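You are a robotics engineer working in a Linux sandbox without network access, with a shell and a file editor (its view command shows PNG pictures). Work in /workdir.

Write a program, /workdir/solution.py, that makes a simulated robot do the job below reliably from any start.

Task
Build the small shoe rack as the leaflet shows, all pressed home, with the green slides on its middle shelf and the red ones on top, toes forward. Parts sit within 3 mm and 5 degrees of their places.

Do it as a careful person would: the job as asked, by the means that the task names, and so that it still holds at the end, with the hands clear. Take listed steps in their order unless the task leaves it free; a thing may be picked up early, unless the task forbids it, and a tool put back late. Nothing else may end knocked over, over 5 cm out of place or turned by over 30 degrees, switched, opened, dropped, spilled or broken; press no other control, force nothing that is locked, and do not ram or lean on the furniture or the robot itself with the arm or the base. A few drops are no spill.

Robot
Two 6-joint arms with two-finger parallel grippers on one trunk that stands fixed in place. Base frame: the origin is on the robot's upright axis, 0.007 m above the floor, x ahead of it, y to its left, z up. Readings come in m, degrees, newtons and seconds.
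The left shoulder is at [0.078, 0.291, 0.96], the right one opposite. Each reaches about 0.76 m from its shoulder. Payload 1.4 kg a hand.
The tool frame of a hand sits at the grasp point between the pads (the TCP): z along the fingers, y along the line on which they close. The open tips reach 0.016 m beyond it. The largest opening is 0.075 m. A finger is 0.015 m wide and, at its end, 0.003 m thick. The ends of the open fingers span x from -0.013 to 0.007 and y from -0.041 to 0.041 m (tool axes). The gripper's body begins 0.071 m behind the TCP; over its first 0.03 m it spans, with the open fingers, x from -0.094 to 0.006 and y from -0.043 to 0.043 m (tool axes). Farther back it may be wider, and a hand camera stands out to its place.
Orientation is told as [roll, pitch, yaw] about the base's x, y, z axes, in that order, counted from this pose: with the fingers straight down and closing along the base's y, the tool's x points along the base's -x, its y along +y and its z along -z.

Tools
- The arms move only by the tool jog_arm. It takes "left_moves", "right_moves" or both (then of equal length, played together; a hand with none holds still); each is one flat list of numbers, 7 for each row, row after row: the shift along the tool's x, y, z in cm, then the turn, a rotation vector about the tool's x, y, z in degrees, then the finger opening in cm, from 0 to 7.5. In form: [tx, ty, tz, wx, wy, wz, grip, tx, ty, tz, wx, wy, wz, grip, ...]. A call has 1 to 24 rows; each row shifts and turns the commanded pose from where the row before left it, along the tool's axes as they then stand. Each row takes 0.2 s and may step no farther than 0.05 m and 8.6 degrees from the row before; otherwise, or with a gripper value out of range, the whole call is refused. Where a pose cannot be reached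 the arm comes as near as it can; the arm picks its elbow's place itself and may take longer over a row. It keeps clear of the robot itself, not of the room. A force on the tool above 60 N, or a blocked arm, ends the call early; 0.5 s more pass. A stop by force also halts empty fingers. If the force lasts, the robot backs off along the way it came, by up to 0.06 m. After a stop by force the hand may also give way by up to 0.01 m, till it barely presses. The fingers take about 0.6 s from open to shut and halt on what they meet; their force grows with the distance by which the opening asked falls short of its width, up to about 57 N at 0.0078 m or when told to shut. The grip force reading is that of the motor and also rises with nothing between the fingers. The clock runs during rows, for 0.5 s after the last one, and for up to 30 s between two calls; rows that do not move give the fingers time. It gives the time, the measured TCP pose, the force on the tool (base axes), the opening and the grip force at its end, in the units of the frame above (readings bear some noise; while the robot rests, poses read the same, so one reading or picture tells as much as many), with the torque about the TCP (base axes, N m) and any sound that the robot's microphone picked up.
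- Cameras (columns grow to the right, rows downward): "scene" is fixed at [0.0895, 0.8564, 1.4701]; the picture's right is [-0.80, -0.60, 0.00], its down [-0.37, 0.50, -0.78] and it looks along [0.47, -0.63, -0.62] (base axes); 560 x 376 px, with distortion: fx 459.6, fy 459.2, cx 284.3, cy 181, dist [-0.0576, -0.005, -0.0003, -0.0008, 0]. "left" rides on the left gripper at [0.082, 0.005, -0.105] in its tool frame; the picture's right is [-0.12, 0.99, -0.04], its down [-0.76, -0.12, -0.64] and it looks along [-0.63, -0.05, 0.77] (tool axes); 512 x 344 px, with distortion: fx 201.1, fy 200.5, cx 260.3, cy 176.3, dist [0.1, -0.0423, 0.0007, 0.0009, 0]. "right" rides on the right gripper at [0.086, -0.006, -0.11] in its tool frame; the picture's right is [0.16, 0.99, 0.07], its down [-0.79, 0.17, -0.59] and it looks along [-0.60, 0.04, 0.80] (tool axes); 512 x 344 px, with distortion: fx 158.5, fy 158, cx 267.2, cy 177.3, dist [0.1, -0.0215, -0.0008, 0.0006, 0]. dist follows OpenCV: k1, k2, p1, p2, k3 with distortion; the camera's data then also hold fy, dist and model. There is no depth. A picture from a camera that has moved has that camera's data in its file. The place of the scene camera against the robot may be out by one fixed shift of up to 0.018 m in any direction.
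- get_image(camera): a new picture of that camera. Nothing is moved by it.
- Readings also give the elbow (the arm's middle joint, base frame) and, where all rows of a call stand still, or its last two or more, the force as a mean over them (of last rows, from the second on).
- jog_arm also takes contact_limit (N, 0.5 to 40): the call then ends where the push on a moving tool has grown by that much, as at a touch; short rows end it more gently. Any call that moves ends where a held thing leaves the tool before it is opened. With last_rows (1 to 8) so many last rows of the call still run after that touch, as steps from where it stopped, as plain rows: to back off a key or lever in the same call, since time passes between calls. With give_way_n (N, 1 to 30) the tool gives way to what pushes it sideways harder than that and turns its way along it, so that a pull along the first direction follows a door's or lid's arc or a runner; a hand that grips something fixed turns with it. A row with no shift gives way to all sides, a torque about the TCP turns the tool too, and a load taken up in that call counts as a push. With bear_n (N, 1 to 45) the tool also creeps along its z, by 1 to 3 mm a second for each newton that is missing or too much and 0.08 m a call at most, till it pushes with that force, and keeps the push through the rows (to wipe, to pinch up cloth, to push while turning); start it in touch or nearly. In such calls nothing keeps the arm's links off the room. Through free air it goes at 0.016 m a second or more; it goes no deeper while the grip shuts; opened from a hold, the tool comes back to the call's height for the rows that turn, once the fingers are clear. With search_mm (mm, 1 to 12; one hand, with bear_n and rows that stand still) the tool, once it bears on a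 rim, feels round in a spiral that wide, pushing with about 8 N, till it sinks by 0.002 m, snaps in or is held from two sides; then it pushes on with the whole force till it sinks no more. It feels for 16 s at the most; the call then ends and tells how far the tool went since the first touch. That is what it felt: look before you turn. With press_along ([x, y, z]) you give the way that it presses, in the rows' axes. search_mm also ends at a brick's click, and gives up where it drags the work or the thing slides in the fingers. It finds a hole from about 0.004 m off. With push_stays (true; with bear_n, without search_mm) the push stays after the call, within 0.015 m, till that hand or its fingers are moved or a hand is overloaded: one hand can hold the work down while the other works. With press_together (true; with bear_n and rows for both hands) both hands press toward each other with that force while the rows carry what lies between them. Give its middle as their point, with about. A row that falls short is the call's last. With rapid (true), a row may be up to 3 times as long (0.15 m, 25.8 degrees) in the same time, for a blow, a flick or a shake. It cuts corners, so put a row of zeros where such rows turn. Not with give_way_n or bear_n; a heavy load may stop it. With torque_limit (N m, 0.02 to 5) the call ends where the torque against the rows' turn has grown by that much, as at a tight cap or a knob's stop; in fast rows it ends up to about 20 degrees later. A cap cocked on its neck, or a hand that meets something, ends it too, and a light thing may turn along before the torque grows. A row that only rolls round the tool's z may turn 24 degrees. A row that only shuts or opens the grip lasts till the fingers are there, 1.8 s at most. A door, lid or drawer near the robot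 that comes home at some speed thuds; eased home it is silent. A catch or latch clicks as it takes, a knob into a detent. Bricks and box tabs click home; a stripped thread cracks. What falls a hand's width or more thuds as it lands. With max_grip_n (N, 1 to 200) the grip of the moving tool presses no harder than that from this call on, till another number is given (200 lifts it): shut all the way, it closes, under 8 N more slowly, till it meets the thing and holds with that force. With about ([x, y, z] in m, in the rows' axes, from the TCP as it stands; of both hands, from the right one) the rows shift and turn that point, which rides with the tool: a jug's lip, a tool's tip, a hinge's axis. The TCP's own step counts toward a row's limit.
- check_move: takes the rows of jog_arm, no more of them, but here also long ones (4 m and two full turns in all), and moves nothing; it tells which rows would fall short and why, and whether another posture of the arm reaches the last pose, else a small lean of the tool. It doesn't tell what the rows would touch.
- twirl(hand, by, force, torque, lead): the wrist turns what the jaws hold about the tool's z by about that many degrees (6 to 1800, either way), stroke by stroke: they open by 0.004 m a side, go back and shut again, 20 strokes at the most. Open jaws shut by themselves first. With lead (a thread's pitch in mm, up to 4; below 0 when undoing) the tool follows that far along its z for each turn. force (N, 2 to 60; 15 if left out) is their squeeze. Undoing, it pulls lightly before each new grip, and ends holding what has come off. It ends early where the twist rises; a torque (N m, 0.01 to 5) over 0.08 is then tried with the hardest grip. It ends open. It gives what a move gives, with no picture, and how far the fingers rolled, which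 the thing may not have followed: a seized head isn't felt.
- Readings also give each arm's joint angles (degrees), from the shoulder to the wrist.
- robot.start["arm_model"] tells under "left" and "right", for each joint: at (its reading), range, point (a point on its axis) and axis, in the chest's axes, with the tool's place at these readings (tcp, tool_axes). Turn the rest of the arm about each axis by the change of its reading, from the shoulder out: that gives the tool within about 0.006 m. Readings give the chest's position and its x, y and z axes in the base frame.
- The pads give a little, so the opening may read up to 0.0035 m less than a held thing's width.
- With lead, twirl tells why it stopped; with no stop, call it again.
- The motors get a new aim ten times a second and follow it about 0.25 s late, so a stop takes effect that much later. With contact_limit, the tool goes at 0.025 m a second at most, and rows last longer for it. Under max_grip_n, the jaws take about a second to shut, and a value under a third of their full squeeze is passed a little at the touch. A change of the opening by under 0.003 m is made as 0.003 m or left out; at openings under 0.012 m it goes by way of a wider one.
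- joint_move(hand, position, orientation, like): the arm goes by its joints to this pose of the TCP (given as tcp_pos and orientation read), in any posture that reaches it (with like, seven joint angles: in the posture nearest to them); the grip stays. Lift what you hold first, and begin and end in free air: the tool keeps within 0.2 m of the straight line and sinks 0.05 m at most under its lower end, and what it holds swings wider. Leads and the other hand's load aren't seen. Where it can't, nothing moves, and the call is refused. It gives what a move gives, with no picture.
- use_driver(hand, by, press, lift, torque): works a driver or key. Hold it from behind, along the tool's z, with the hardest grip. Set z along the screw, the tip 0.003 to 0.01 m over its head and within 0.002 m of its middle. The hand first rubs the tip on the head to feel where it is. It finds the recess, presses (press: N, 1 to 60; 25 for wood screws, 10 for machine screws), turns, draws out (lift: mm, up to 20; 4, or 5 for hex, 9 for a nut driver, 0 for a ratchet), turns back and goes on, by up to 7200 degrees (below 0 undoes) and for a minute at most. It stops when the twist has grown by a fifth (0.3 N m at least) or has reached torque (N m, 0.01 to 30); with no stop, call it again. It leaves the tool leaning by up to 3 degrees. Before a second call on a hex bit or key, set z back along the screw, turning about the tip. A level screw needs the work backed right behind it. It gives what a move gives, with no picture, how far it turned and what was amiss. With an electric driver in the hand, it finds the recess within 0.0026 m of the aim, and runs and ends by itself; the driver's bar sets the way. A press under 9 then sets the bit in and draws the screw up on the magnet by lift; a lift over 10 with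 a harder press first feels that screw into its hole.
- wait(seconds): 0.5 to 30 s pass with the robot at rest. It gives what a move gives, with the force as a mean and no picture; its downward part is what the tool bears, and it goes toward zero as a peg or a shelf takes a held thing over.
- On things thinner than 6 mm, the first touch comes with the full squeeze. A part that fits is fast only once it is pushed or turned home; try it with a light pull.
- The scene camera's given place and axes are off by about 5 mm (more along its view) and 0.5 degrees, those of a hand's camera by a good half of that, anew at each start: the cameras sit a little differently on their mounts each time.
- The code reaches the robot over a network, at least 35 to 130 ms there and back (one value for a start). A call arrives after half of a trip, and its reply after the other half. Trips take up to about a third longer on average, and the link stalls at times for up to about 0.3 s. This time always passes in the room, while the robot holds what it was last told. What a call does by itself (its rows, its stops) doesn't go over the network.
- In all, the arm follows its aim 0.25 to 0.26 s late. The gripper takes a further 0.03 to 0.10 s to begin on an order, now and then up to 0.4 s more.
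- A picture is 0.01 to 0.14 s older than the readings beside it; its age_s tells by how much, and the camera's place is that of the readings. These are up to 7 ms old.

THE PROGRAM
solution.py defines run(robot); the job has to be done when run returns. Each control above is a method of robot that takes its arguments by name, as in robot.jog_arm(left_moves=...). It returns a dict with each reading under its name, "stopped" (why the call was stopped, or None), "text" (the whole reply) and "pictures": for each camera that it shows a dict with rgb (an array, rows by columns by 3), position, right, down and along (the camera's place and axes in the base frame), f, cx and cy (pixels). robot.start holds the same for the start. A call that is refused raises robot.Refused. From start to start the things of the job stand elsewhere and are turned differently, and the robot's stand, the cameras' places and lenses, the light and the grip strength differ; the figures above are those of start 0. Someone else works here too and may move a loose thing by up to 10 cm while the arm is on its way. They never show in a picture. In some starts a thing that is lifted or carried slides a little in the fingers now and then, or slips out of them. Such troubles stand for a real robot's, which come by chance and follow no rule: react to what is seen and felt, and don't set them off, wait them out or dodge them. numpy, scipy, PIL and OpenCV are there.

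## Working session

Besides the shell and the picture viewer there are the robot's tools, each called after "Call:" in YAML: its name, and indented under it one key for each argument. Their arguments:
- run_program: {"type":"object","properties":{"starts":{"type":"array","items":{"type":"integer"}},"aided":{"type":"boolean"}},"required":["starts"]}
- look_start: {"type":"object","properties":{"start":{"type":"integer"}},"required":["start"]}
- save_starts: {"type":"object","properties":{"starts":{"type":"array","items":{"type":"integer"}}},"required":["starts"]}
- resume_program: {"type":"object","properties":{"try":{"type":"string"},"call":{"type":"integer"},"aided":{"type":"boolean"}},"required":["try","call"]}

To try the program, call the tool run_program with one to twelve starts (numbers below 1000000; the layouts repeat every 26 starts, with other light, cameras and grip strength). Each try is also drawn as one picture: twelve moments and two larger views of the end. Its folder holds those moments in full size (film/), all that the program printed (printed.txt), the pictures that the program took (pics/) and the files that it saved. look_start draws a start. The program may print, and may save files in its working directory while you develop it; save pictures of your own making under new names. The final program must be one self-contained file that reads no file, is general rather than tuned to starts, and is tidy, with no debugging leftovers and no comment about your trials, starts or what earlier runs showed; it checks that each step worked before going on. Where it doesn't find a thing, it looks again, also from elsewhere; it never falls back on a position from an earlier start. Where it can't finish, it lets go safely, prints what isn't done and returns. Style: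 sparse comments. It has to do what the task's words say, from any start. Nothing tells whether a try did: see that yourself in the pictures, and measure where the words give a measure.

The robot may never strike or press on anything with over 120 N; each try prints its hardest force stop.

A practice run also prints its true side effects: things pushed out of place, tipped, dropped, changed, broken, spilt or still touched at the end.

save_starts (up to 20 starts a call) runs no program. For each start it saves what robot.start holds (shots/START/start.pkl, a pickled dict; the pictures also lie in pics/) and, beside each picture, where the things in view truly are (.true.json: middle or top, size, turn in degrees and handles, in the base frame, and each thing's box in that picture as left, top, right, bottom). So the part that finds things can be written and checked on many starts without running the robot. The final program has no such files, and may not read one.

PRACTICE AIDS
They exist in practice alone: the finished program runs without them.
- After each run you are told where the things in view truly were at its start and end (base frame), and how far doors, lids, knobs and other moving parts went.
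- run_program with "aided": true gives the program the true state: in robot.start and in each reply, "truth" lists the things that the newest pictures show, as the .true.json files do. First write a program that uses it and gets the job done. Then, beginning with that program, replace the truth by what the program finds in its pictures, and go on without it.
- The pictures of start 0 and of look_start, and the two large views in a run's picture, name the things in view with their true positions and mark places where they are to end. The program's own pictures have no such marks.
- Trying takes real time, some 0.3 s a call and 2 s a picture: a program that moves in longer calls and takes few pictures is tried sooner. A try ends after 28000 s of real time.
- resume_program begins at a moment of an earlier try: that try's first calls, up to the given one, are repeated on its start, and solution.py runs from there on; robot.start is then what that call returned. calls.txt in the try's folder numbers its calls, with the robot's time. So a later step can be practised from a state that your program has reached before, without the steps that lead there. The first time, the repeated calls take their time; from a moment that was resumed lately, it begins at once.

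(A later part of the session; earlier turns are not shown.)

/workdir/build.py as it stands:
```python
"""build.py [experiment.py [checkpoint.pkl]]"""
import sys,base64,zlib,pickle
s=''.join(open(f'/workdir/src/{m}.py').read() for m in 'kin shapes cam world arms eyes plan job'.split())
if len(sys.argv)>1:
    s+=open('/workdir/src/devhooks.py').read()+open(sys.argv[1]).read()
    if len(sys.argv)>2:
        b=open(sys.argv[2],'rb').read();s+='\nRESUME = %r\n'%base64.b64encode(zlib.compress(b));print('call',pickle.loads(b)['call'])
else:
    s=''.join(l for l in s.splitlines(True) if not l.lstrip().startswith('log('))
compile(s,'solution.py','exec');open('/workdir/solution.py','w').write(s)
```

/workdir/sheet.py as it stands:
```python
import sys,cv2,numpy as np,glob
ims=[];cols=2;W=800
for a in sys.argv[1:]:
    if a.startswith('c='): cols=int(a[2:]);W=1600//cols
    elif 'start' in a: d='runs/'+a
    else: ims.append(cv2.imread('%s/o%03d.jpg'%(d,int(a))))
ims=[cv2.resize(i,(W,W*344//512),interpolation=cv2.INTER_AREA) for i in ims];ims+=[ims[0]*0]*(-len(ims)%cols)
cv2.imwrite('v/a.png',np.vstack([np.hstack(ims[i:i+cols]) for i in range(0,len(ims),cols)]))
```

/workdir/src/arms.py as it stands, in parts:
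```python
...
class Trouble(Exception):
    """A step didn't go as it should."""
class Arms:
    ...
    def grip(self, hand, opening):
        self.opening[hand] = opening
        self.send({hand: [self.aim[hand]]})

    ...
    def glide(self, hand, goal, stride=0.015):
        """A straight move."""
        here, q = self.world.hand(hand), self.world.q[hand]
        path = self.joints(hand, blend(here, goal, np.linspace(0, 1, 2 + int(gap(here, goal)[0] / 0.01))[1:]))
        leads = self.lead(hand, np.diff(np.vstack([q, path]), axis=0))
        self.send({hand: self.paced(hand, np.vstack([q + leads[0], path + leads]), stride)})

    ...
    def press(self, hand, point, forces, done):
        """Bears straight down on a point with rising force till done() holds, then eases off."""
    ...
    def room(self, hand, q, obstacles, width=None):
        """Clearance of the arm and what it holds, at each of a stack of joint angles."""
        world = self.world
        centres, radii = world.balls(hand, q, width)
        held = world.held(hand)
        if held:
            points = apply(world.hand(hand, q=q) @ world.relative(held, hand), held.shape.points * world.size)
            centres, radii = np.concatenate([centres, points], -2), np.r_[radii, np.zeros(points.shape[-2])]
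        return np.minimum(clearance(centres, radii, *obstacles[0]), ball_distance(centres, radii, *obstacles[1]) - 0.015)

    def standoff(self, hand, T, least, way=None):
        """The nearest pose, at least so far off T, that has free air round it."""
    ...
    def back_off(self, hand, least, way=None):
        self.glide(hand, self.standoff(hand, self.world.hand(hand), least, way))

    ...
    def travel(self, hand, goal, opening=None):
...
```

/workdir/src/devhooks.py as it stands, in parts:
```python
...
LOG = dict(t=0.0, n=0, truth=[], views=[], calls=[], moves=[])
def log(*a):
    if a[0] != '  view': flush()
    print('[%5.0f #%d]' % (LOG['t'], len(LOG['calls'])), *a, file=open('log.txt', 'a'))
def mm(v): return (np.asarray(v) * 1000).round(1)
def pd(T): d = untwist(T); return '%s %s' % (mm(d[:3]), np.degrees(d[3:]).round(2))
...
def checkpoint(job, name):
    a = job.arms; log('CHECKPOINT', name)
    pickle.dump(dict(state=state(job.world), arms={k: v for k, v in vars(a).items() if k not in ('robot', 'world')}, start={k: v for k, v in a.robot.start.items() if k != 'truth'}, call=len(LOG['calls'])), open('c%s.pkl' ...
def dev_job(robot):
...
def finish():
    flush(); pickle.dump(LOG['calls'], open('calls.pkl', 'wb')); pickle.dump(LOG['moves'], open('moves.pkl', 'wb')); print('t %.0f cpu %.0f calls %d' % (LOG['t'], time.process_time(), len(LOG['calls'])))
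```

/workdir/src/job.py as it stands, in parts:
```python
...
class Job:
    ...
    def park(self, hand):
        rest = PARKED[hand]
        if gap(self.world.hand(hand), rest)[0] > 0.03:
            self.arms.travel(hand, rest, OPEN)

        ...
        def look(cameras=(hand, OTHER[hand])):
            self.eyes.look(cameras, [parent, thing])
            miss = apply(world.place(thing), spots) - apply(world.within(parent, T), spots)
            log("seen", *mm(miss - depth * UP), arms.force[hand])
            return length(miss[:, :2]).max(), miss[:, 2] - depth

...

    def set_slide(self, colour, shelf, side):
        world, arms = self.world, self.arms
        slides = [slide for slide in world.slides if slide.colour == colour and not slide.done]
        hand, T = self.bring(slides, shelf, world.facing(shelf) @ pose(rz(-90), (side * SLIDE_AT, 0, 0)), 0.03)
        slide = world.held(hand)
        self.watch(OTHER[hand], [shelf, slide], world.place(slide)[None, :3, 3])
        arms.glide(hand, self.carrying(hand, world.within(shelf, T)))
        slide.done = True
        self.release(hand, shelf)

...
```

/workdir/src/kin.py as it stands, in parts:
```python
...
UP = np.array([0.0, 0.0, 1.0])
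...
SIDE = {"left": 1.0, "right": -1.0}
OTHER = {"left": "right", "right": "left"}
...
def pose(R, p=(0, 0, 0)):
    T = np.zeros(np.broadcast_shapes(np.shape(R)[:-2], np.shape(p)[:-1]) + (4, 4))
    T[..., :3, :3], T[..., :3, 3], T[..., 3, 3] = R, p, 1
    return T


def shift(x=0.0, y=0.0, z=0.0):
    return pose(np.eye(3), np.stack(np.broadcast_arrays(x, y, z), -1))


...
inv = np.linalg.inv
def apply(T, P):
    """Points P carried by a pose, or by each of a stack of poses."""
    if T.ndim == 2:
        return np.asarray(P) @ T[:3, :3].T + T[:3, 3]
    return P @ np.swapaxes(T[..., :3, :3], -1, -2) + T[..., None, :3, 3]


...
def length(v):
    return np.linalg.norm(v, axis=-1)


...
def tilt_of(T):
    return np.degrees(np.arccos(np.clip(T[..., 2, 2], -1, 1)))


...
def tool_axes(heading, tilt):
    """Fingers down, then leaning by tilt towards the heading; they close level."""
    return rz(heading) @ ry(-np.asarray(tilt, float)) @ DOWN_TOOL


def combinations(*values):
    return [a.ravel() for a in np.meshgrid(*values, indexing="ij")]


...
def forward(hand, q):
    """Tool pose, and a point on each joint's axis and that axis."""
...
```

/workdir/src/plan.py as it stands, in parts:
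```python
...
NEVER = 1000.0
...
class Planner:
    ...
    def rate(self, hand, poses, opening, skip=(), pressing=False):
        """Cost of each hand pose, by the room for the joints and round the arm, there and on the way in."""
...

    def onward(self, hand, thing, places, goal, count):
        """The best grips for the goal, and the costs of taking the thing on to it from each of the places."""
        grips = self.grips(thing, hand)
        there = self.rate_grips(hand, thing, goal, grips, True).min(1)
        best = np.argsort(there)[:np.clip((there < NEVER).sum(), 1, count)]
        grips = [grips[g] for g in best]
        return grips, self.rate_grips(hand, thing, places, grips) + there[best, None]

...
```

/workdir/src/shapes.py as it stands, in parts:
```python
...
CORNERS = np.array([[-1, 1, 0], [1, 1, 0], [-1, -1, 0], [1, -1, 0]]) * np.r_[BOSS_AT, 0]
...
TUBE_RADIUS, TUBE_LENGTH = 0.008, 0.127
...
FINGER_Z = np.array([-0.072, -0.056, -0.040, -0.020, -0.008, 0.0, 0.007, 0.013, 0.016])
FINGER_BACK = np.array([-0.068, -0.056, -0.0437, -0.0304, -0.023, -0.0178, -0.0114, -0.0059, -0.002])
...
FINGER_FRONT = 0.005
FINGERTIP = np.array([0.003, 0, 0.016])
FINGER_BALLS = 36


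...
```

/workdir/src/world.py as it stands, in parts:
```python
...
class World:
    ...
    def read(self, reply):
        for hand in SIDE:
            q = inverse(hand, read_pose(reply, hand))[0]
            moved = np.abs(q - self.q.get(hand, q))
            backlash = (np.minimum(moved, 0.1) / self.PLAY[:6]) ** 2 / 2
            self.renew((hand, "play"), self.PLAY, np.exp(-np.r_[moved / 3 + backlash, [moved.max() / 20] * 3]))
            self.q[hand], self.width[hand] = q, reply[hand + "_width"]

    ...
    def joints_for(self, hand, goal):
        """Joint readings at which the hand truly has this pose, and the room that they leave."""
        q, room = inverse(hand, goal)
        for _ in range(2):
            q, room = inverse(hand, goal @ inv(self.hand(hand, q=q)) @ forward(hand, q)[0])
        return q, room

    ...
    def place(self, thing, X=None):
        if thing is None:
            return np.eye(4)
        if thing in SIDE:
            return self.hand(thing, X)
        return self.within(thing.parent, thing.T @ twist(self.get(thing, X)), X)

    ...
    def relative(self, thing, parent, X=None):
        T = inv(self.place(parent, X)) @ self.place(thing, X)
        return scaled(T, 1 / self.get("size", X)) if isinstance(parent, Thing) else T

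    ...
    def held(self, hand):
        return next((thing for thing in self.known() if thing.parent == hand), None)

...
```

Call:
resume_program:
  try: "018_start4"
  call: 203
  aided: true

```text
start 4: the program ran to its end; ended at 261 s after 17 calls; force stops 0; side effects: kr middle is still touched; picture: runs/019_start4/film.png
truly, at the start (base frame, m): small blue shelf middle [0.597, 0.027, 0.772], turned -93.0 degrees; small green slide middle [0.497, 0.421, 0.782], turned 20.0 degrees; small green slide middle [0.583, -0.37, 0.782], turned -26.0 degrees; small red slide middle [0.436, -0.361, 0.782], turned -15.0 degrees; small red slide middle [0.668, 0.406, 0.782], turned -171.0 degrees; small cream shelf middle [0.533, -0.21, 0.772], turned -3.0 degrees; small pink shelf middle [0.592, 0.272, 0.772], turned -176.0 degrees; short tube middle [0.45, -0.081, 0.827], turned -48.0 degrees; short tube middle [0.402, -0.076, 0.827], turned 36.0 degrees; short tube middle [0.456, -0.011, 0.827], turned 125.0 degrees; short tube middle [0.408, -0.006, 0.827], turned -21.0 degrees; short tube middle [0.463, 0.059, 0.827], turned 8.0 degrees; short tube middle [0.415, 0.063, 0.827], turned -116.0 degrees; short tube middle [0.47, 0.129, 0.827], turned 24.0 degrees; short tube middle [0.422, 0.133, 0.827], turned -103.0 degrees; tube block middle [0.436, 0.026, 0.77], turned 85.0 degrees
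truly, at the end (base frame, m): small blue shelf middle [0.624, 0.057, 0.772], turned -78.0 degrees; small green slide middle [0.497, 0.421, 0.782], turned 20.0 degrees; small green slide middle [0.583, -0.37, 0.782], turned -26.0 degrees; small red slide middle [0.436, -0.361, 0.782], turned -15.0 degrees; small red slide middle [0.668, 0.406, 0.782], turned -171.0 degrees; small cream shelf middle [0.592, -0.072, 0.928], turned 71.0 degrees; small pink shelf middle [0.588, 0.283, 0.772], turned -173.0 degrees; short tube middle [0.656, 0.206, 0.839], turned -14.0 degrees; short tube middle [0.714, -0.065, 0.839], turned -37.0 degrees; short tube middle [0.591, -0.091, 0.839], turned 113.0 degrees; short tube middle [0.533, 0.179, 0.839], turned 12.0 degrees; short tube middle [0.464, 0.059, 0.827], turned 8.0 degrees; short tube middle [0.416, 0.063, 0.827], turned -116.0 degrees; short tube middle [0.47, 0.129, 0.827], turned 25.0 degrees; short tube middle [0.422, 0.133, 0.827], turned -102.0 degrees; tube block middle [0.437, 0.026, 0.77], turned 85.0 degrees
t 261 cpu 5 calls 221
```

```bash
cd /workdir && cat runs/019_start4/log.txt | cut -c1-200; python sheet.py c=2 019_start4 1 2 3 4
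```

```text
[    0 #206]   view 1 right bl1(200,0.79,0.9) cr2(126,0.76,1.1)
[    0 #206]   view 2 scene bl1(548,1.00,0.1) pi0(592,1.00,0.0) cr2(307,0.90,0.7)
[    0 #206] rel True [ 0.4 -0.1 -0.3] [ 0.32 -0.3  -0.27] 0.0123
[  250 #209]   view 3 right bl1(197,0.78,0.3) cr2(128,0.78,0.5)
[  250 #209]   view 4 scene bl1(548,1.00,0.1) pi0(592,1.00,0.0) cr2(306,0.90,0.5)
[  250 #209] rel True [ 0.4 -0.1 -0.3] [ 0.36 -0.3  -0.28] 0.0123
[  252 #212]   view 5 right bl1(461,0.98,0.4) pi0(104,0.97,0.1) !cr2(17,0.10,0.8) !cr2(57,0.35,1.4) !cr2(48,0.35,2.8)
[  252 #212]   view 6 scene bl1(547,0.99,0.1) pi0(592,1.00,0.0) !cr2(75,0.20,0.1) !cr2(88,0.24,2.1) !cr2(113,0.75,2.3)
[  252 #212] rel False [ 0.4 -0.1 -0.3] [ 0.36 -0.3  -0.28] 0.0122
[  255 #215]   view 7 right bl1(492,0.99,0.1) pi0(283,0.99,0.1) !cr2(14,0.08,0.5) !cr2(11,0.22,2.9) !cr2(44,0.28,1.7)
[  255 #215]   view 8 scene bl1(544,0.99,0.1) pi0(592,1.00,0.0) !cr2(63,0.21,0.1) !cr2(73,0.25,0.7) !cr2(83,0.70,2.2)
[  255 #215] rel False [ 0.4 -0.1 -0.3] [ 0.36 -0.3  -0.28] 0.0122
[  258 #218]   view 9 right bl1(213,0.98,0.9) pi0(224,0.95,0.6) !cr2(21,0.13,0.8) !cr2(55,0.33,1.1) !cr2(34,0.23,3.1)
[  258 #218]   view 10 scene bl1(544,0.99,0.1) pi0(592,1.00,0.1) !cr2(109,0.24,0.2) !cr2(119,0.26,1.5) !cr2(342,0.77,2.2)
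[  258 #218] rel False [ 0.4 -0.1 -0.3] [ 0.37 -0.3  -0.28] 0.0122
[  261 #221]   view 11 right !bl1(12,0.10,2.6) !cr2(18,0.11,1.0) !cr2(57,0.34,1.4) !cr2(94,0.65,2.4)
[  261 #221]   view 12 scene !bl1(105,0.21,0.0) !pi0(63,0.11,0.1) !cr2(127,0.25,0.3) !cr2(133,0.26,0.8) cr2(459,0.89,2.1)
[  261 #221] rel True [-2.2 -0.3  5.7] [-0.54 25.16  0.56] 0.0122
```

View /workdir/v/a.png

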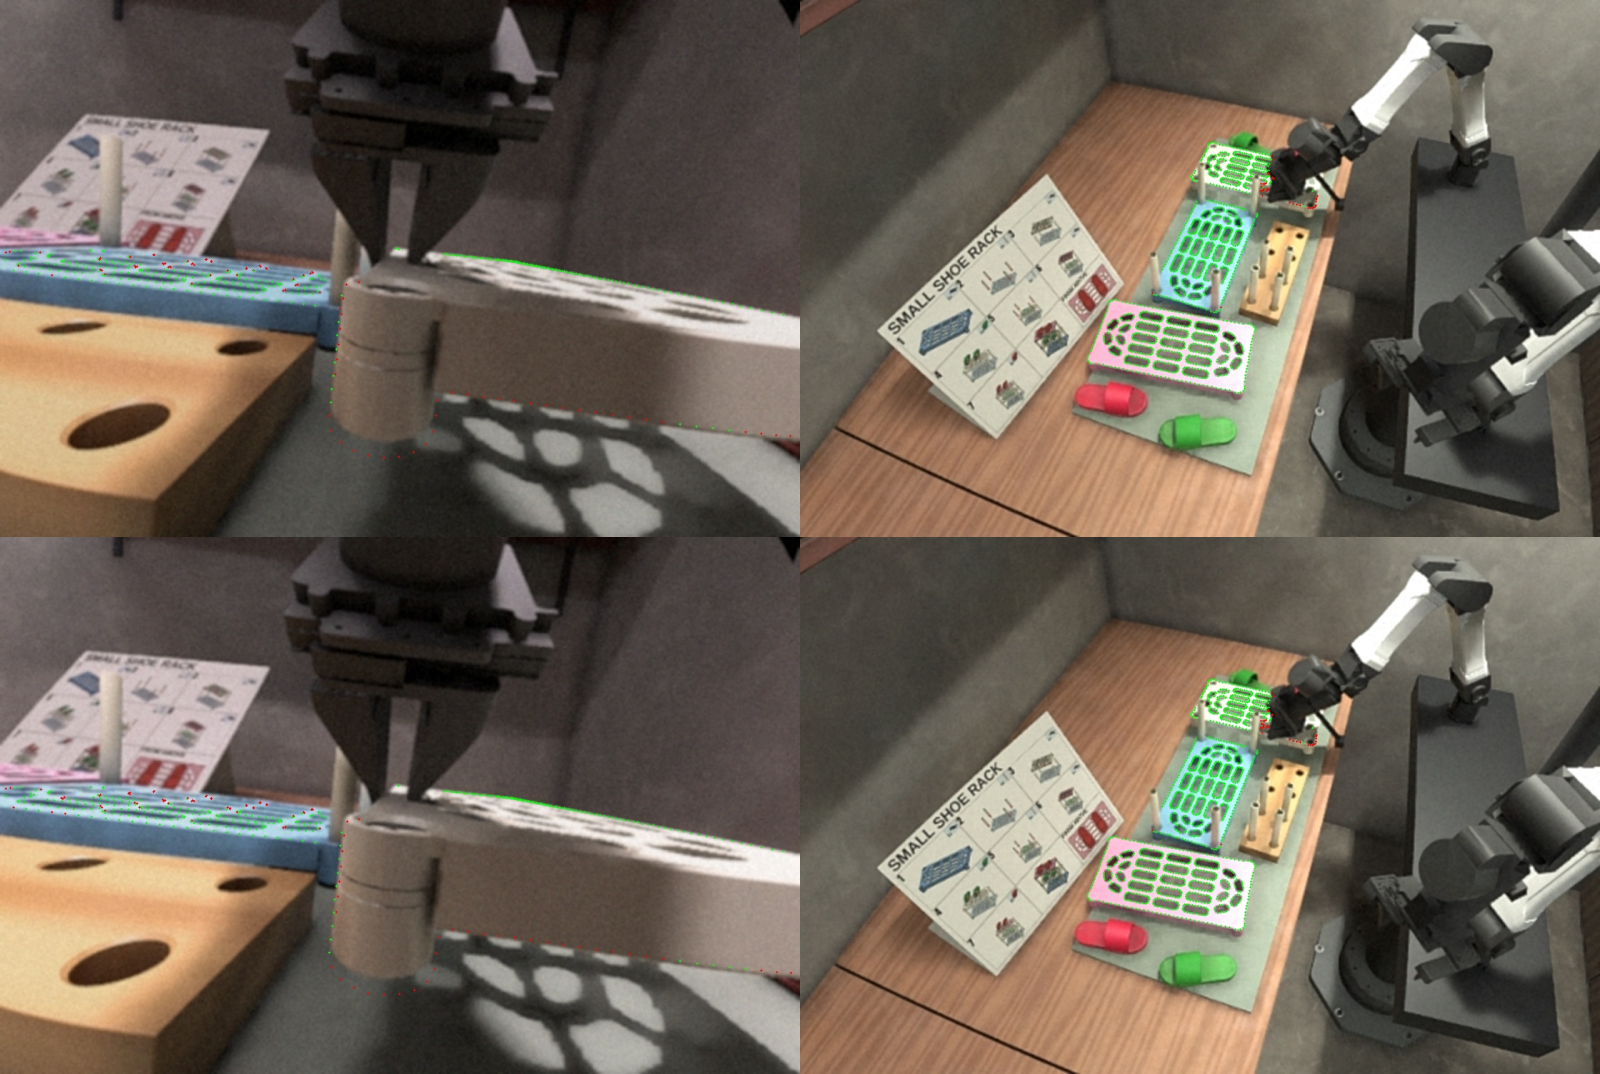

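```bash
cd /workdir && python sheet.py c=3 019_start4 5 6 7; python - <<'E'
import pickle
for c in pickle.load(open('/workdir/runs/019_start4/calls.pkl','rb')):
    if c and 'time' in c: print(c['time'],c['right_width'],c['right_grasp_force'],c['right_contact_force'],c['right_moment'],c['right_tcp_pos'],c['right_orientation'])
for n in (2,4,6,8,10,12):
    print([ (t['centre'],t['yaw'],t['size'],t['foot_top_z']) for t in pickle.load(open('/workdir/runs/019_start4/v%03d.pkl'%n,'rb'))['truth'] if 'cream' in t['name']])
print(pickle.load(open('/workdir/runs/019_start4/v006.pkl','rb'))['truth'][5])
E
```

```text
250.3 0.0123 59.0 [0.2, -0.2, -1.4] [0.04, 0.0, 0.0] [0.4824, -0.1404, 0.8226] [1.4, -46.9, -4.6]
252.5 0.0122 59.4 [-0.7, -0.1, -2.2] [0.04, 0.0, -0.01] [0.5067, -0.1893, 0.9241] [-0.6, -36.6, 2.4]
255.3 0.0122 58.9 [0.0, 0.5, -2.4] [0.04, 0.01, -0.04] [0.4656, -0.2463, 1.0373] [2.7, -28.7, 6.6]
258.1 0.0122 59.2 [-1.8, -0.8, -1.7] [0.02, 0.11, -0.06] [0.4947, -0.1762, 1.0186] [7.0, -30.9, 33.4]
260.9 0.0122 58.9 [-4.1, -1.1, -2.2] [-0.01, 0.06, -0.03] [0.5181, -0.0858, 0.9835] [7.8, -40.4, 62.8]
[([0.531, -0.211, 0.81], -3.0, [0.301, 0.151, 0.03], [0.794, 0.827])]
[([0.531, -0.211, 0.81], -3.0, [0.301, 0.151, 0.03], [0.794, 0.827])]
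[([0.545, -0.256, 0.875], 1.0, [0.301, 0.151, 0.03], [0.77, 0.979])]
[([0.504, -0.306, 0.98], 9.0, [0.301, 0.151, 0.03], [0.862, 1.098])]
[([0.558, -0.207, 0.958], 41.0, [0.301, 0.151, 0.03], [0.84, 1.077])]
[([0.592, -0.072, 0.928], 71.0, [0.301, 0.151, 0.03], [0.826, 1.03])]
{'name': 'small cream shelf', 'centre': [0.545, -0.256, 0.875], 'size': [0.301, 0.151, 0.03], 'yaw': 1.0, 'tilt': 37, 'foot_top_z': [0.77, 0.979]}
```

View /workdir/v/a.png

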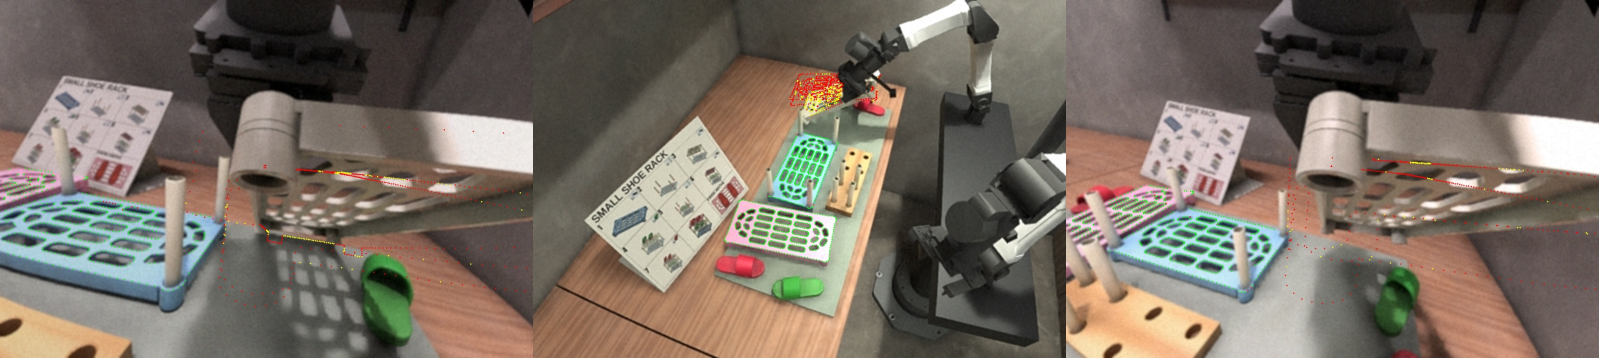

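```bash
cd /workdir && python - <<'E'
import re
def sub(f,a,b):
    s=open(f).read();assert s.count(a)==1,(f,a,s.count(a));open(f,'w').write(s.replace(a,b))
sub('src/arms.py','''        if held:
            points = apply(world.hand(hand, q=q) @ world.relative(held, hand), held.shape.points * world.size)
            centres, radii = np.concatenate([centres, points], -2), np.r_[radii, np.zeros(points.shape[-2])]
''','''        between = apply(world.relative(held, hand), held.shape.points * world.size) if held else FINGER_GAP
        centres, radii = np.concatenate([centres, apply(world.hand(hand, q=q), between)], -2), np.r_[radii, np.zeros(len(between))]
''')
sub('src/shapes.py','''FINGER_BALLS = 36
''','''FINGER_GAP = np.array([[x, 0, z] for z, back in zip(FINGER_Z[::2], FINGER_BACK[::2]) for x in (back, FINGER_FRONT)])
FINGER_BALLS = 36
''')
sub('src/plan.py','''    def onward(self''','''    def push(self, point):
        """The hand and the pose in which its shut fingertips best bear down on a point."""
        heading, tilt = combinations(range(-120, 121, 6), range(0, 85, 3))
        poses = pose(tool_axes(heading, tilt), point) @ shift(*-FINGERTIP)
        cost = {hand: self.rate(hand, shift(z=0.006) @ poses, 0, pressing=True) for hand in SIDE}
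        hand = min(SIDE, key=lambda hand: cost[hand].min())
        if cost[hand].min() >= NEVER:
            raise Trouble("no hand can press there")
        return hand, poses[cost[hand].argmin()]

    def onward(self''')
sub('src/job.py','''    def set_slide(self''','''    def press_corner(self, shelf, corner):
        world, arms = self.world, self.arms
        spot, snaps = corner - np.sign(corner) * [0.013, 0.009, 0], arms.snaps
        hand, T = self.planner.push(apply(world.place(shelf), spot * world.size))
        log("push", hand, 180 - tilt_of(T))
        T = inv(world.place(shelf)) @ T
        self.park(OTHER[hand])
        arms.opening[hand] = 0
        arms.travel(hand, arms.standoff(hand, world.place(shelf) @ T, 0.03, UP))
        self.eyes.look([hand, "scene"], [shelf])
        arms.glide(hand, shift(z=0.01) @ world.place(shelf) @ T)
        self.eyes.look([hand], [shelf])
        arms.glide(hand, world.place(shelf) @ T, 0.004)
        log("push miss", pd(inv(world.place(shelf) @ T) @ world.hand(hand)))
        arms.press(hand, apply(world.hand(hand), FINGERTIP), (6, 12, 20, 26, 32, 38, 44), lambda: arms.snaps > snaps)
        log("after", pd(inv(world.place(shelf) @ T) @ world.hand(hand)))
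        self.eyes.look([hand, "scene"], [shelf])
        arms.back_off(hand, 0.03, UP)

    def set_slide(self''')
E
cat > x2.py <<'E'
def run(robot):
    try:
        job = dev_job(robot); w = job.world
        for c in CORNERS[[0, 3, 1, 2]]:
            job.press_corner(w.shelves[1], c)
            log([(t['name'][6:9], t['centre'], t['foot_top_z']) for t in LOG['truth'] if 'cream' in t['name'] or 'blue' in t['name']])
        checkpoint(job, 5)
    except Exception: log(traceback.format_exc()); print(traceback.format_exc()[-300:])
    finish()
E
python build.py x2.py runs/018_start0/c5.pkl
```

```text
call 225
```

Call:
resume_program:
  try: "018_start0"
  call: 225
  aided: true

```text
start 0: the program ran to its end; ended at 358 s after 63 calls; force stops 0; side effects: kr middle is still touched; picture: runs/020_start0/film.png
truly, at the start (base frame, m): small blue shelf middle [0.548, 0.076, 0.759], turned -88.0 degrees; small green slide middle [0.398, 0.409, 0.769], turned 28.0 degrees; small green slide middle [0.543, 0.46, 0.769], turned -178.0 degrees; small red slide middle [0.446, -0.338, 0.769], turned 9.0 degrees; small red slide middle [0.615, -0.324, 0.769], turned 12.0 degrees; small cream shelf middle [0.532, -0.166, 0.759], turned 0.0 degrees; small pink shelf middle [0.466, 0.303, 0.759], turned -165.0 degrees; short tube middle [0.405, -0.053, 0.811], turned 18.0 degrees; short tube middle [0.359, -0.055, 0.811], turned 171.0 degrees; short tube middle [0.402, 0.014, 0.811], turned 82.0 degrees; short tube middle [0.356, 0.012, 0.811], turned -16.0 degrees; short tube middle [0.399, 0.081, 0.811], turned -179.0 degrees; short tube middle [0.353, 0.079, 0.811], turned 3.0 degrees; short tube middle [0.396, 0.148, 0.811], turned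 -175.0 degrees; short tube middle [0.35, 0.146, 0.811], turned -59.0 degrees; tube block middle [0.378, 0.047, 0.757], turned 93.0 degrees
truly, at the end (base frame, m): small blue shelf middle [0.548, 0.075, 0.76], turned -88.0 degrees; small green slide middle [0.398, 0.409, 0.769], turned 28.0 degrees; small green slide middle [0.543, 0.46, 0.769], turned -178.0 degrees; small red slide middle [0.446, -0.338, 0.769], turned 9.0 degrees; small red slide middle [0.615, -0.324, 0.769], turned 12.0 degrees; small cream shelf middle [0.55, 0.075, 0.885], turned 92.0 degrees; small pink shelf middle [0.466, 0.303, 0.759], turned -165.0 degrees; short tube middle [0.615, -0.055, 0.823], turned 63.0 degrees; short tube middle [0.604, 0.209, 0.823], turned -145.0 degrees; short tube middle [0.494, -0.06, 0.825], turned 141.0 degrees; short tube middle [0.484, 0.205, 0.825], turned 96.0 degrees; short tube middle [0.4, 0.082, 0.811], turned -178.0 degrees; short tube middle [0.396, 0.149, 0.811], turned -174.0 degrees; short tube middle [0.35, 0.146, 0.811], turned -59.0 degrees; rack board middle [0.494, 0.061, 0.739], turned -84.0 degrees; tube block middle [0.378, 0.047, 0.757], turned 93.0 degrees
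  ~~~~~^^^^^^^^^^
  File "solution.py", line 989, in send
    raise Trouble(f"a move ended early: {reply['stopped'] or 'out of reach'}")
<run_path>.Trouble: a move ended early: stopped in row 4 (right hand): the arm was blocked (hand on something outside); the commanded pose is now the measured one

t 358 cpu 4 calls 288
```

```bash
cd /workdir && cat runs/020_start0/log.txt | cut -c1-200; cat > mv.py <<'E'
exec(open('off.py').read())
M=pickle.load(open(f'runs/{sys.argv[1]}/moves.pkl','rb'))
for m in M:
    if (sys.argv[2]==m[1]) if len(sys.argv)==3 else float(sys.argv[2])<=m[-1]<=float(sys.argv[3]):
        A,B=forward(m[0],m[3])[0],forward(m[0],m[5])[0]
        print(m[0][0],m[1],m[-1],len(m[6]),'F',m[7],'at',B[:3,3].round(3),'tilt %.0f'%(180-tilt_of(B)),'moved',mm(B[:3,3]-A[:3,3]),'lead',(m[4]-m[5]).round(1))
E
python mv.py 020_start0 press
```

```text
[    0 #225] push right 24.0
[  282 #229]   view 1 right bl1(229,0.88,0.6) cr2(269,0.73,2.1) pi0(271,1.00,0.6)
[  282 #229]   view 2 scene bl1(326,0.93,0.3) cr2(516,0.89,1.5) pi0(587,0.99,0.2)
[  284 #231]   view 3 right bl1(267,0.88,0.9) cr2(221,0.78,1.2) pi0(266,0.99,1.0)
[  286 #232] push miss [-0.1 -0.6  0.3] [-0.05  0.02  0.  ]
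[  297 #240] after [ 0.4 -0.4  0.5] [-0.31 -0.14  0.16]
[  297 #242]   view 4 right bl1(280,0.86,0.8) cr2(226,0.82,1.5) pi0(263,1.00,0.6)
[  297 #242]   view 5 scene bl1(323,0.93,0.2) cr2(535,0.93,0.9) pi0(586,0.99,0.3)
[  299 #243] [('blu', [0.548, 0.075, 0.759], [0.744, 0.773]), ('cre', [0.548, 0.075, 0.885], [0.871, 0.899])]
[  299 #243] push left 30.0
[  306 #247]   view 6 left cr2(362,0.97,1.0)
[  306 #247]   view 7 scene bl1(335,0.93,0.1) cr2(417,0.98,0.8) pi0(587,0.99,0.1)
[  308 #249]   view 8 left cr2(367,0.96,1.2)
[  310 #250] push miss [-1.  -0.8  1. ] [ 0.08 -0.6  -0.06]
[  316 #253] ROBOT None ['heard: snap']
[  318 #255] after [-0.3 -1.1  0.7] [ 0.19 -1.21 -0.08]
[  318 #257]   view 9 left cr2(354,0.94,1.2)
[  318 #257]   view 10 scene bl1(327,0.91,0.2) cr2(370,0.91,1.2) pi0(589,0.99,0.1)
[  319 #258] [('blu', [0.548, 0.075, 0.759], [0.744, 0.773]), ('cre', [0.548, 0.075, 0.884], [0.869, 0.898])]
[  319 #258] push left 14.999999999999972
[  321 #261]   view 11 left bl1(178,0.78,1.5) cr2(450,0.87,2.8) pi0(218,0.97,1.6)
[  321 #261]   view 12 scene bl1(329,0.92,0.3) cr2(239,0.90,0.6) pi0(589,0.99,0.3)
[  323 #263]   view 13 left bl1(224,0.81,1.2) cr2(413,0.89,2.3) pi0(230,0.98,0.8)
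[  325 #264] push miss [-1.8 -0.9  0.3] [ 0.03 -0.42  0.16]
[  336 #272] after [-1.1 -1.8  1.1] [ 0.1  -0.97  0.25]
[  336 #274]   view 14 left bl1(265,0.80,0.5) cr2(400,0.88,2.5) pi0(229,0.98,0.6)
[  336 #274]   view 15 scene bl1(313,0.93,0.3) cr2(195,0.87,0.5) pi0(587,0.99,0.2)
[  338 #275] [('blu', [0.548, 0.075, 0.759], [0.744, 0.773]), ('cre', [0.548, 0.075, 0.884], [0.869, 0.898])]
[  338 #275] push right 41.99999999999997
[  345 #279]   view 16 right cr2(491,0.94,1.3)
[  345 #279]   view 17 scene bl1(320,0.92,0.3) cr2(561,0.96,0.7) pi0(587,0.99,0.3)
[  346 #281]   view 18 right bl1(84,0.85,0.8) cr2(356,0.80,2.8)
[  348 #282] push miss [-1.7  0.7  1.2] [-0.13 -0.71 -0.23]
[  358 #287] ROBOT stopped in row 4 (right hand): the arm was blocked (hand on something outside); the commanded pose is now the measured one ['stops so far: 1', 'stopped in row 4 (right hand): the ar
[  358 #288] Traceback (most recent call last):
  File "solution.py", line 1741, in run
    job.press_corner(w.shelves[1], c)
    ~~~~~~~~~~~~~~~~^^^^^^^^^^^^^^^^^
  File "solution.py", line 1617, in press_corner
    arms.press(hand, apply(world.hand(hand), FINGERTIP), (6, 12, 20, 26, 32, 38, 44), lambda: arms.snaps > snaps)
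    ~~~~~~~~~~^^^^^^^^^^^^^^^^^^^^^^^^^^^^^^^^^^^^^^^^^^^^^^^^^^^^^^^^^^^^^^^^^^^^^^^^^^^^^^^^^^^^^^^^^^^^^^^^^^^
  File "solution.py", line 1054, in press
    self.send({hand: self.paced(hand, [q + trim + force * per_newton], 0.012)})
    ~~~~~~~~~^^^^^^^^^^^^^^^^^^^^^^^^^^^^^^^^^^^^^^^^^^^^^^^^^^^^^^^^^^^^^^^^^^
  File "solution.py", line 1695, in send
    try: osend(a, paths)
         ~~~~~^^^^^^^^^^
  File "solution.py", line 989, in send
    raise Trouble(f"a move ended early: {reply['stopped'] or 'out of reach'}")
<run_path>.Trouble: a move ended early: stopped in row 4 (right hand): the arm was blocked (hand on something outside); the commanded pose is now the measured one

r press 287.1 2 F [-2.6 -0.6  2.4] at [ 0.498 -0.051  0.916] tilt 23 moved [-1.4 -1.1 -3.2] lead [ 0.   0.5  0.3  1.3 -0.2  0. ]
r press 288.5 2 F [ 1.5  0.6 14.3] at [ 0.498 -0.052  0.915] tilt 23 moved [-0.1 -0.7 -1.8] lead [ 0.1  1.1  0.6  2.8 -0.4  0.2]
r press 289.9 2 F [-1.8 -0.4 22.1] at [ 0.495 -0.053  0.91 ] tilt 22 moved [-2.9 -1.5 -4.2] lead [ 0.1  2.   0.5  4.7 -0.7  0.2]
r press 291.3 2 F [ 0.5 -0.3 27.1] at [ 0.494 -0.054  0.905] tilt 22 moved [-1.5 -0.5 -5.4] lead [ 0.   2.6  0.2  6.6 -0.8  0.3]
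r press 292.7 2 F [ 1.4  1.  33.8] at [ 0.494 -0.054  0.903] tilt 21 moved [-0.2 -0.4 -1.9] lead [ 0.1  2.8  1.2  7.7 -0.9  0.4]
r press 293.9 1 F [-1.4 -1.3 39.7] at [ 0.493 -0.055  0.901] tilt 21 moved [-0.3 -0.4 -1.7] lead [ 0.1  3.2  2.   8.6 -1.   0.6]
r press 295.1 1 F [-2.2 -2.  47.9] at [ 0.492 -0.054  0.899] tilt 21 moved [-1.   0.4 -2. ] lead [-0.   3.7  2.4  9.6 -1.1  0.6]
r press 297.1 5 F [-0.9  0.2 -1.7] at [ 0.499 -0.05   0.919] tilt 24 moved [ 6.7  4.2 19.9] lead [ 0.1  0.2 -0.4  0.2 -0.3 -0. ]
l press 311.4 2 F [ 1.9 -1.  10.8] at [0.592 0.197 0.915] tilt 31 moved [-1.5 -0.4 -2.3] lead [ 0.   1.3 -0.9  3.4 -0.1 -0. ]
l press 312.8 2 F [-1.4  0.3 15.7] at [0.59  0.197 0.912] tilt 30 moved [-1.4  0.1 -2.4] lead [ 0.   1.3  0.7  5.1 -0.1 -0. ]
l press 314.2 2 F [-0.8  0.5 25. ] at [0.587 0.197 0.906] tilt 30 moved [-3.  -0.1 -6.4] lead [ 0.1  2.4  0.2  8.4 -0.1 -0. ]
l press 315.6 2 F [-2.7 -0.4 31.5] at [0.586 0.197 0.9  ] tilt 29 moved [-1.2  0.5 -5.5] lead [ 0.   2.7  0.4 11.   0.  -0.1]
l press 317.6 5 F [-0.1 -0.7  3.9] at [0.592 0.197 0.917] tilt 32 moved [ 6.2 -0.3 16.4] lead [-0.   0.9 -1.8  1.5  0.2  0. ]
l press 326.5 1 F [ 2.1 -1.   9.5] at [0.494 0.191 0.915] tilt 16 moved [-0.8  0.5 -1.9] lead [-0.   0.6  0.   0.8 -0.2 -0.1]
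l press 327.7 1 F [-1.5  1.8 16.9] at [0.493 0.19  0.913] tilt 16 moved [-0.6 -1.  -1.7] lead [ 0.1  1.4 -0.2  2.1 -0.4 -0.1]
l press 329.1 2 F [ 0.5  0.5 25.4] at [0.491 0.191 0.91 ] tilt 15 moved [-2.   1.  -3.2] lead [-0.   1.5  0.9  2.4 -0.5 -0.2]
l press 330.3 1 F [ 0.1 -0.4 30.2] at [0.49  0.193 0.905] tilt 14 moved [-1.4  1.2 -5.1] lead [-0.1  2.   0.4  3.5 -0.6 -0.3]
l press 331.5 1 F [ 1.6 -0.5 38.5] at [0.489 0.193 0.904] tilt 14 moved [-1.1  0.1 -1.1] lead [-0.1  2.8  0.3  4.6 -0.7 -0.4]
l press 332.7 1 F [ 2.8 -1.  44.1] at [0.488 0.192 0.902] tilt 14 moved [-0.5 -0.8 -1.3] lead [ 0.   3.1  1.1  5.2 -0.8 -0.4]
l press 333.9 1 F [ 1.7  0.  52.8] at [0.488 0.193 0.901] tilt 14 moved [-0.4  0.6 -1.3] lead [-0.1  3.6  1.4  6.  -0.8 -0.5]
l press 335.6 4 F [ 2.  -1.5  5. ] at [0.494 0.191 0.916] tilt 17 moved [ 6.1 -1.5 14.8] lead [ 0.   0.7 -1.3  1.1  0.   0. ]
r press 349.9 4 F [1.  0.2 9.2] at [ 0.598 -0.045  0.914] tilt 43 moved [-0.3 -1.3 -2.2] lead [ 0.1  1.  -0.1  4.1  0.   0. ]
r press 351.7 4 F [-2.9 -0.2 13.7] at [ 0.596 -0.046  0.91 ] tilt 42 moved [-1.9 -1.  -3.4] lead [0.1 1.6 0.6 7.5 0.1 0.1]
r press 353.4 4 F [-1.  -0.4 23.7] at [ 0.593 -0.047  0.903] tilt 42 moved [-2.8 -0.8 -7.7] lead [ 0.   2.7  0.1 12.9  0.1  0.1]
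r press 355.2 4 F [-3.7 -2.8 28.7] at [ 0.592 -0.046  0.897] tilt 40 moved [-1.4  0.4 -5.9] lead [-0.1  2.4  2.2 15.2  0.1  0.3]
r press 356.6 2 F [ 0.2 -0.2 38.9] at [ 0.592 -0.048  0.894] tilt 40 moved [-0.4 -1.8 -2.2] lead [ 0.1  3.5  1.8 18.7  0.1  0.4]
r press 358.3 2 F [-3.6 -3.8 11.2] at [ 0.598 -0.045  0.909] tilt 43 moved [ 6.   3.1 14.5] lead [0. 0. 0. 0. 0. 0.]
```

```bash
cd /workdir && for r in 018_start0 018_start4 018_start16; do python mv.py $r press | awk '{l=p; p=$0} /moved \[ *[0-9.]+ +-?[0-9.]+ +[0-9][0-9.]*\s*\]/{print l}' ; done; sed -i 's/(6, 12, 20, 26, 32, 38, 44)/(6, 14, 22, 28, 33, 38)/' src/job.py; cat > x2.py <<'E'
def run(robot):
    try:
        job = dev_job(robot); w = job.world
        for c in [np.array([0.0282+0.013, 0.0128+0.009, 0]), *CORNERS[[1, 2, 0, 3]]]:
            job.press_corner(w.shelves[1], c)
            log([(t['name'][6:9], t['centre'], t['foot_top_z']) for t in LOG['truth'] if 'cream' in t['name'] or 'blue' in t['name']], mm(apply(w.relative(w.shelves[1], w.shelves[0]), CORNERS)[:, 2]))
        checkpoint(job, 5)
    except Exception: log(traceback.format_exc()); print(traceback.format_exc()[-300:])
    finish()
E
python build.py x2.py runs/018_start0/c5.pkl
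```

```text
r press 57.2 4 F [-0.9 -0.4 24.2] at [ 0.608 -0.055  0.856] tilt 41 moved [-3.7 -1.3 -7.4] lead [ 0.1  2.6  0.3 10.7 -2.8 -0.2]
l press 112.2 2 F [-2.   0.9 24. ] at [0.599 0.211 0.859] tilt 28 moved [-3.8  0.5 -5.1] lead [-0.   2.2  0.9  6.2  0.9 -0. ]
r press 157.7 2 F [-0.9 -1.1 24.5] at [ 0.489 -0.062  0.861] tilt 16 moved [-1.5 -1.8 -4. ] lead [ 0.1  1.8  1.1  2.2 -0.5  0. ]
l press 197.2 2 F [ 1.2 -0.2 21.5] at [0.483 0.207 0.874] tilt 14 moved [-1.3  0.7 -0.6] lead [-0.1  2.  -0.6  1.4 -0.1 -0.1]
l press 68.4 4 F [ 0.5  1.5 28.2] at [0.664 0.165 0.87 ] tilt 47 moved [-2.  -0.1 -5.9] lead [ 0.   2.6  1.2 16.  -4.1 -0.3]
r press 123.1 4 F [ 0.4  0.7 38.6] at [ 0.651 -0.119  0.859] tilt 45 moved [-0.8 -0.3 -3.4] lead [-0.   3.3  1.9 19.1  3.  -0.3]
l press 173.5 1 F [-2.2 -0.8 33.7] at [0.534 0.17  0.874] tilt 16 moved [-0.6  0.5 -2.7] lead [-0.   2.7  0.8  5.   0.2  0.3]
r press 224.5 1 F [-1.7  0.7 33.7] at [ 0.52  -0.111  0.871] tilt 15 moved [-0.8 -0.8 -2.6] lead [-0.1  2.3  1.7  3.3 -0.4 -0.3]
l press 64.8 4 F [-2.4  1.2 16.8] at [0.581 0.088 0.872] tilt 33 moved [-1.5 -0.5 -4.6] lead [ 0.   0.9  1.7  3.9 -1.4 -0. ]
r press 116.6 1 F [ 0.7  0.6 30.2] at [ 0.536 -0.173  0.865] tilt 14 moved [-2.3  0.6 -5.6] lead [ 0.   2.1  0.9  3.7 -0.1 -0. ]
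l press 164.9 1 F [-0.1  0.4 35.1] at [0.459 0.106 0.868] tilt 9 moved [-1.2  0.6 -2.8] lead [ 0.2  2.1  1.6 -0.6 -0.1  0.3]
r press 213.0 1 F [-0.1  0.2 36.8] at [ 0.42  -0.158  0.869] tilt 8 moved [-0.7 -0.8 -2.1] lead [ 0.3  2.   1.2  0.6 -0.2  0.2]
call 225
```

Call:
resume_program:
  try: "018_start0"
  call: 225
  aided: true

```text
start 0: the program ran to its end; ended at 330 s after 42 calls; force stops 0; side effects: kr middle is still touched; picture: runs/021_start0/film.png
truly, at the start (base frame, m): small blue shelf middle [0.548, 0.076, 0.759], turned -88.0 degrees; small green slide middle [0.398, 0.409, 0.769], turned 28.0 degrees; small green slide middle [0.543, 0.46, 0.769], turned -178.0 degrees; small red slide middle [0.446, -0.338, 0.769], turned 9.0 degrees; small red slide middle [0.615, -0.324, 0.769], turned 12.0 degrees; small cream shelf middle [0.532, -0.166, 0.759], turned 0.0 degrees; small pink shelf middle [0.466, 0.303, 0.759], turned -165.0 degrees; short tube middle [0.405, -0.053, 0.811], turned 18.0 degrees; short tube middle [0.359, -0.055, 0.811], turned 171.0 degrees; short tube middle [0.402, 0.014, 0.811], turned 82.0 degrees; short tube middle [0.356, 0.012, 0.811], turned -16.0 degrees; short tube middle [0.399, 0.081, 0.811], turned -179.0 degrees; short tube middle [0.353, 0.079, 0.811], turned 3.0 degrees; short tube middle [0.396, 0.148, 0.811], turned -175.0 degrees; short tube middle [0.35, 0.146, 0.811], turned -59.0 degrees; tube block middle [0.378, 0.047, 0.757], turned 93.0 degrees
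truly, at the end (base frame, m): small blue shelf middle [0.548, 0.075, 0.761], turned -88.0 degrees; small green slide middle [0.398, 0.409, 0.769], turned 28.0 degrees; small green slide middle [0.543, 0.46, 0.769], turned -178.0 degrees; small red slide middle [0.446, -0.338, 0.769], turned 9.0 degrees; small red slide middle [0.615, -0.324, 0.769], turned 12.0 degrees; small cream shelf middle [0.552, 0.075, 0.886], turned 92.0 degrees; small pink shelf middle [0.466, 0.303, 0.759], turned -165.0 degrees; short tube middle [0.615, -0.055, 0.823], turned 63.0 degrees; short tube middle [0.605, 0.209, 0.823], turned -145.0 degrees; short tube middle [0.495, -0.06, 0.826], turned 141.0 degrees; short tube middle [0.485, 0.205, 0.826], turned 96.0 degrees; short tube middle [0.4, 0.082, 0.811], turned -178.0 degrees; short tube middle [0.396, 0.149, 0.811], turned -174.0 degrees; short tube middle [0.35, 0.146, 0.811], turned -59.0 degrees; rack board middle [0.494, 0.061, 0.739], turned -84.0 degrees; tube block middle [0.378, 0.047, 0.757], turned 93.0 degrees
  ~~~~~^^^^^^^^^^
  File "solution.py", line 989, in send
    raise Trouble(f"a move ended early: {reply['stopped'] or 'out of reach'}")
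<run_path>.Trouble: a move ended early: stopped in row 1 (right hand): the arm was blocked (hand on something outside); the commanded pose is now the measured one

t 330 cpu 3 calls 267
```

```bash
cd /workdir && grep -v view runs/021_start0/log.txt | cut -c1-200; python mv.py 021_start0 press | head -8
```

```text
[    0 #225] push left 24.0
[  287 #232] push miss [-3.7  0.   1.7] [-0.03 -0.96 -0.  ]
[  288 #232] ROBOT None ['heard: snap']
[  290 #234] after [-6.4 -0.   1. ] [ 0.01 -1.44 -0.02]
[  292 #237] [('blu', [0.548, 0.075, 0.759], [0.744, 0.773]), ('cre', [0.548, 0.075, 0.884], [0.869, 0.898])] [132.7 132.6 132.7 132.5]
[  292 #237] push left 14.999999999999972
[  298 #243] push miss [-1.5  0.1  1. ] [ 0.03 -0.45 -0.16]
[  307 #250] after [-2.1 -0.1  1.8] [ 0.08 -0.28 -0.21]
[  309 #253] [('blu', [0.548, 0.075, 0.759], [0.744, 0.773]), ('cre', [0.548, 0.075, 0.884], [0.869, 0.898])] [131.9 132.  131.8 131.9]
[  309 #253] push right 41.99999999999997
[  320 #260] push miss [-0.6  2.  -0.9] [-0.02  0.07  0.24]
[  330 #266] ROBOT stopped in row 1 (right hand): the arm was blocked (hand on something outside); the commanded pose is now the measured one ['stops so far: 1', 'stopped in row 1 (right hand): the ar
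[  330 #267] Traceback (most recent call last):
  File "solution.py", line 1741, in run
    job.press_corner(w.shelves[1], c)
    ~~~~~~~~~~~~~~~~^^^^^^^^^^^^^^^^^
  File "solution.py", line 1617, in press_corner
    arms.press(hand, apply(world.hand(hand), FINGERTIP), (6, 14, 22, 28, 33, 38), lambda: arms.snaps > snaps)
    ~~~~~~~~~~^^^^^^^^^^^^^^^^^^^^^^^^^^^^^^^^^^^^^^^^^^^^^^^^^^^^^^^^^^^^^^^^^^^^^^^^^^^^^^^^^^^^^^^^^^^^^^^
  File "solution.py", line 1059, in press
    self.send({hand: self.paced(hand, [q], 0.025)})
    ~~~~~~~~~^^^^^^^^^^^^^^^^^^^^^^^^^^^^^^^^^^^^^^
  File "solution.py", line 1695, in send
    try: osend(a, paths)
         ~~~~~^^^^^^^^^^
  File "solution.py", line 989, in send
    raise Trouble(f"a move ended early: {reply['stopped'] or 'out of reach'}")
<run_path>.Trouble: a move ended early: stopped in row 1 (right hand): the arm was blocked (hand on something outside); the commanded pose is now the measured one

l press 288.4 2 F [-2.5  1.3  6.3] at [0.537 0.102 0.915] tilt 25 moved [-0.9  0.2 -2.4] lead [-0.   0.7  0.2  1.8 -0.1 -0.1]
l press 289.6 1 F [-2.   0.7 -0.4] at [0.54  0.101 0.92 ] tilt 26 moved [ 2.9 -1.2  4.4] lead [-0.  -0.1  0.4  0.1  0.   0. ]
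l press 299.1 1 F [ 1.   0.4 11.8] at [0.493 0.193 0.914] tilt 16 moved [-0.7  0.8 -1.3] lead [-0.1  0.7 -0.   0.8 -0.2  0.1]
l press 300.3 1 F [-0.7  0.4 19.3] at [0.493 0.194 0.913] tilt 16 moved [-0.2  0.8 -1.7] lead [-0.2  1.3  0.5  1.7 -0.4  0. ]
l press 301.5 1 F [ 0.5  0.  26.6] at [0.49  0.194 0.907] tilt 15 moved [-2.7  0.  -5.4] lead [-0.1  2.1  0.   3.1 -0.6 -0. ]
l press 302.7 1 F [ 2.8  0.2 33. ] at [0.489 0.194 0.904] tilt 15 moved [-1.4  0.7 -2.8] lead [-0.2  2.6  0.2  4.1 -0.7 -0.1]
l press 303.9 1 F [-2.5  1.2 38.4] at [0.488 0.193 0.903] tilt 14 moved [-0.7 -1.2 -1.2] lead [-0.   2.5  1.2  4.3 -0.7 -0.1]
l press 305.1 1 F [ 2.9  1.  49.8] at [0.488 0.193 0.902] tilt 14 moved [-0.6 -0.2 -1.3] lead [ 0.   2.8  1.6  4.6 -0.7 -0.1]
```

```bash
cd /workdir && cat > x2.py <<'E'
def run(robot):
    now = robot.start
    try:
        job = dev_job(robot); w = job.world; a = job.arms; hand = 'right'
        a.aim[hand] = w.q[hand] = w.joints_for(hand, w.hand(hand))[0]
        w.read(now); a.aim[hand] = np.array(AIM)
        tube = min((t for t in w.tubes if t.done), key=lambda t: length(w.place(t)[:2, 3] - w.hand(hand)[:2, 3]))
        a.glide(hand, shift(z=0.001) @ w.hand(hand))
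        a.grip(hand, 0.03); a.glide(hand, shift(z=0.05) @ w.hand(hand)); a.grip(hand, 0)
        top = apply(w.place(tube), TUBE_LENGTH * w.size * UP)
        T = pose(w.hand(hand)[:3, :3], top) @ shift(*-FINGERTIP)
        a.glide(hand, shift(z=0.005) @ T); job.eyes.look([hand, 'left'], [tube])
        a.glide(hand, shift(z=-0.004) @ T, 0.004); job.eyes.look([hand, 'left'], [tube]); n = a.snaps
        a.press(hand, top, (2, 4, 6, 9, 12, 16, 20, 24, 28, 32, 36), lambda: a.snaps > n)
    except Exception: log(traceback.format_exc()); print(traceback.format_exc()[-300:])
    finish()
E
python - <<'E'
import pickle
M=pickle.load(open('/workdir/runs/018_start16/moves.pkl','rb'))
open('/workdir/x2.py','a').write('AIM = %r\n'%[m for m in M if abs(m[-1]-207.7)<.1][0][4].tolist())
E
python build.py x2.py runs/018_start16/c4.pkl; sed -n 167,171p runs/018_start16/calls.txt
```

```text
call 176
167 207.7 s jog_arm
168 207.8 s get_image
169 207.9 s get_image
170 209.3 s jog_arm
171 210.6 s jog_arm
```

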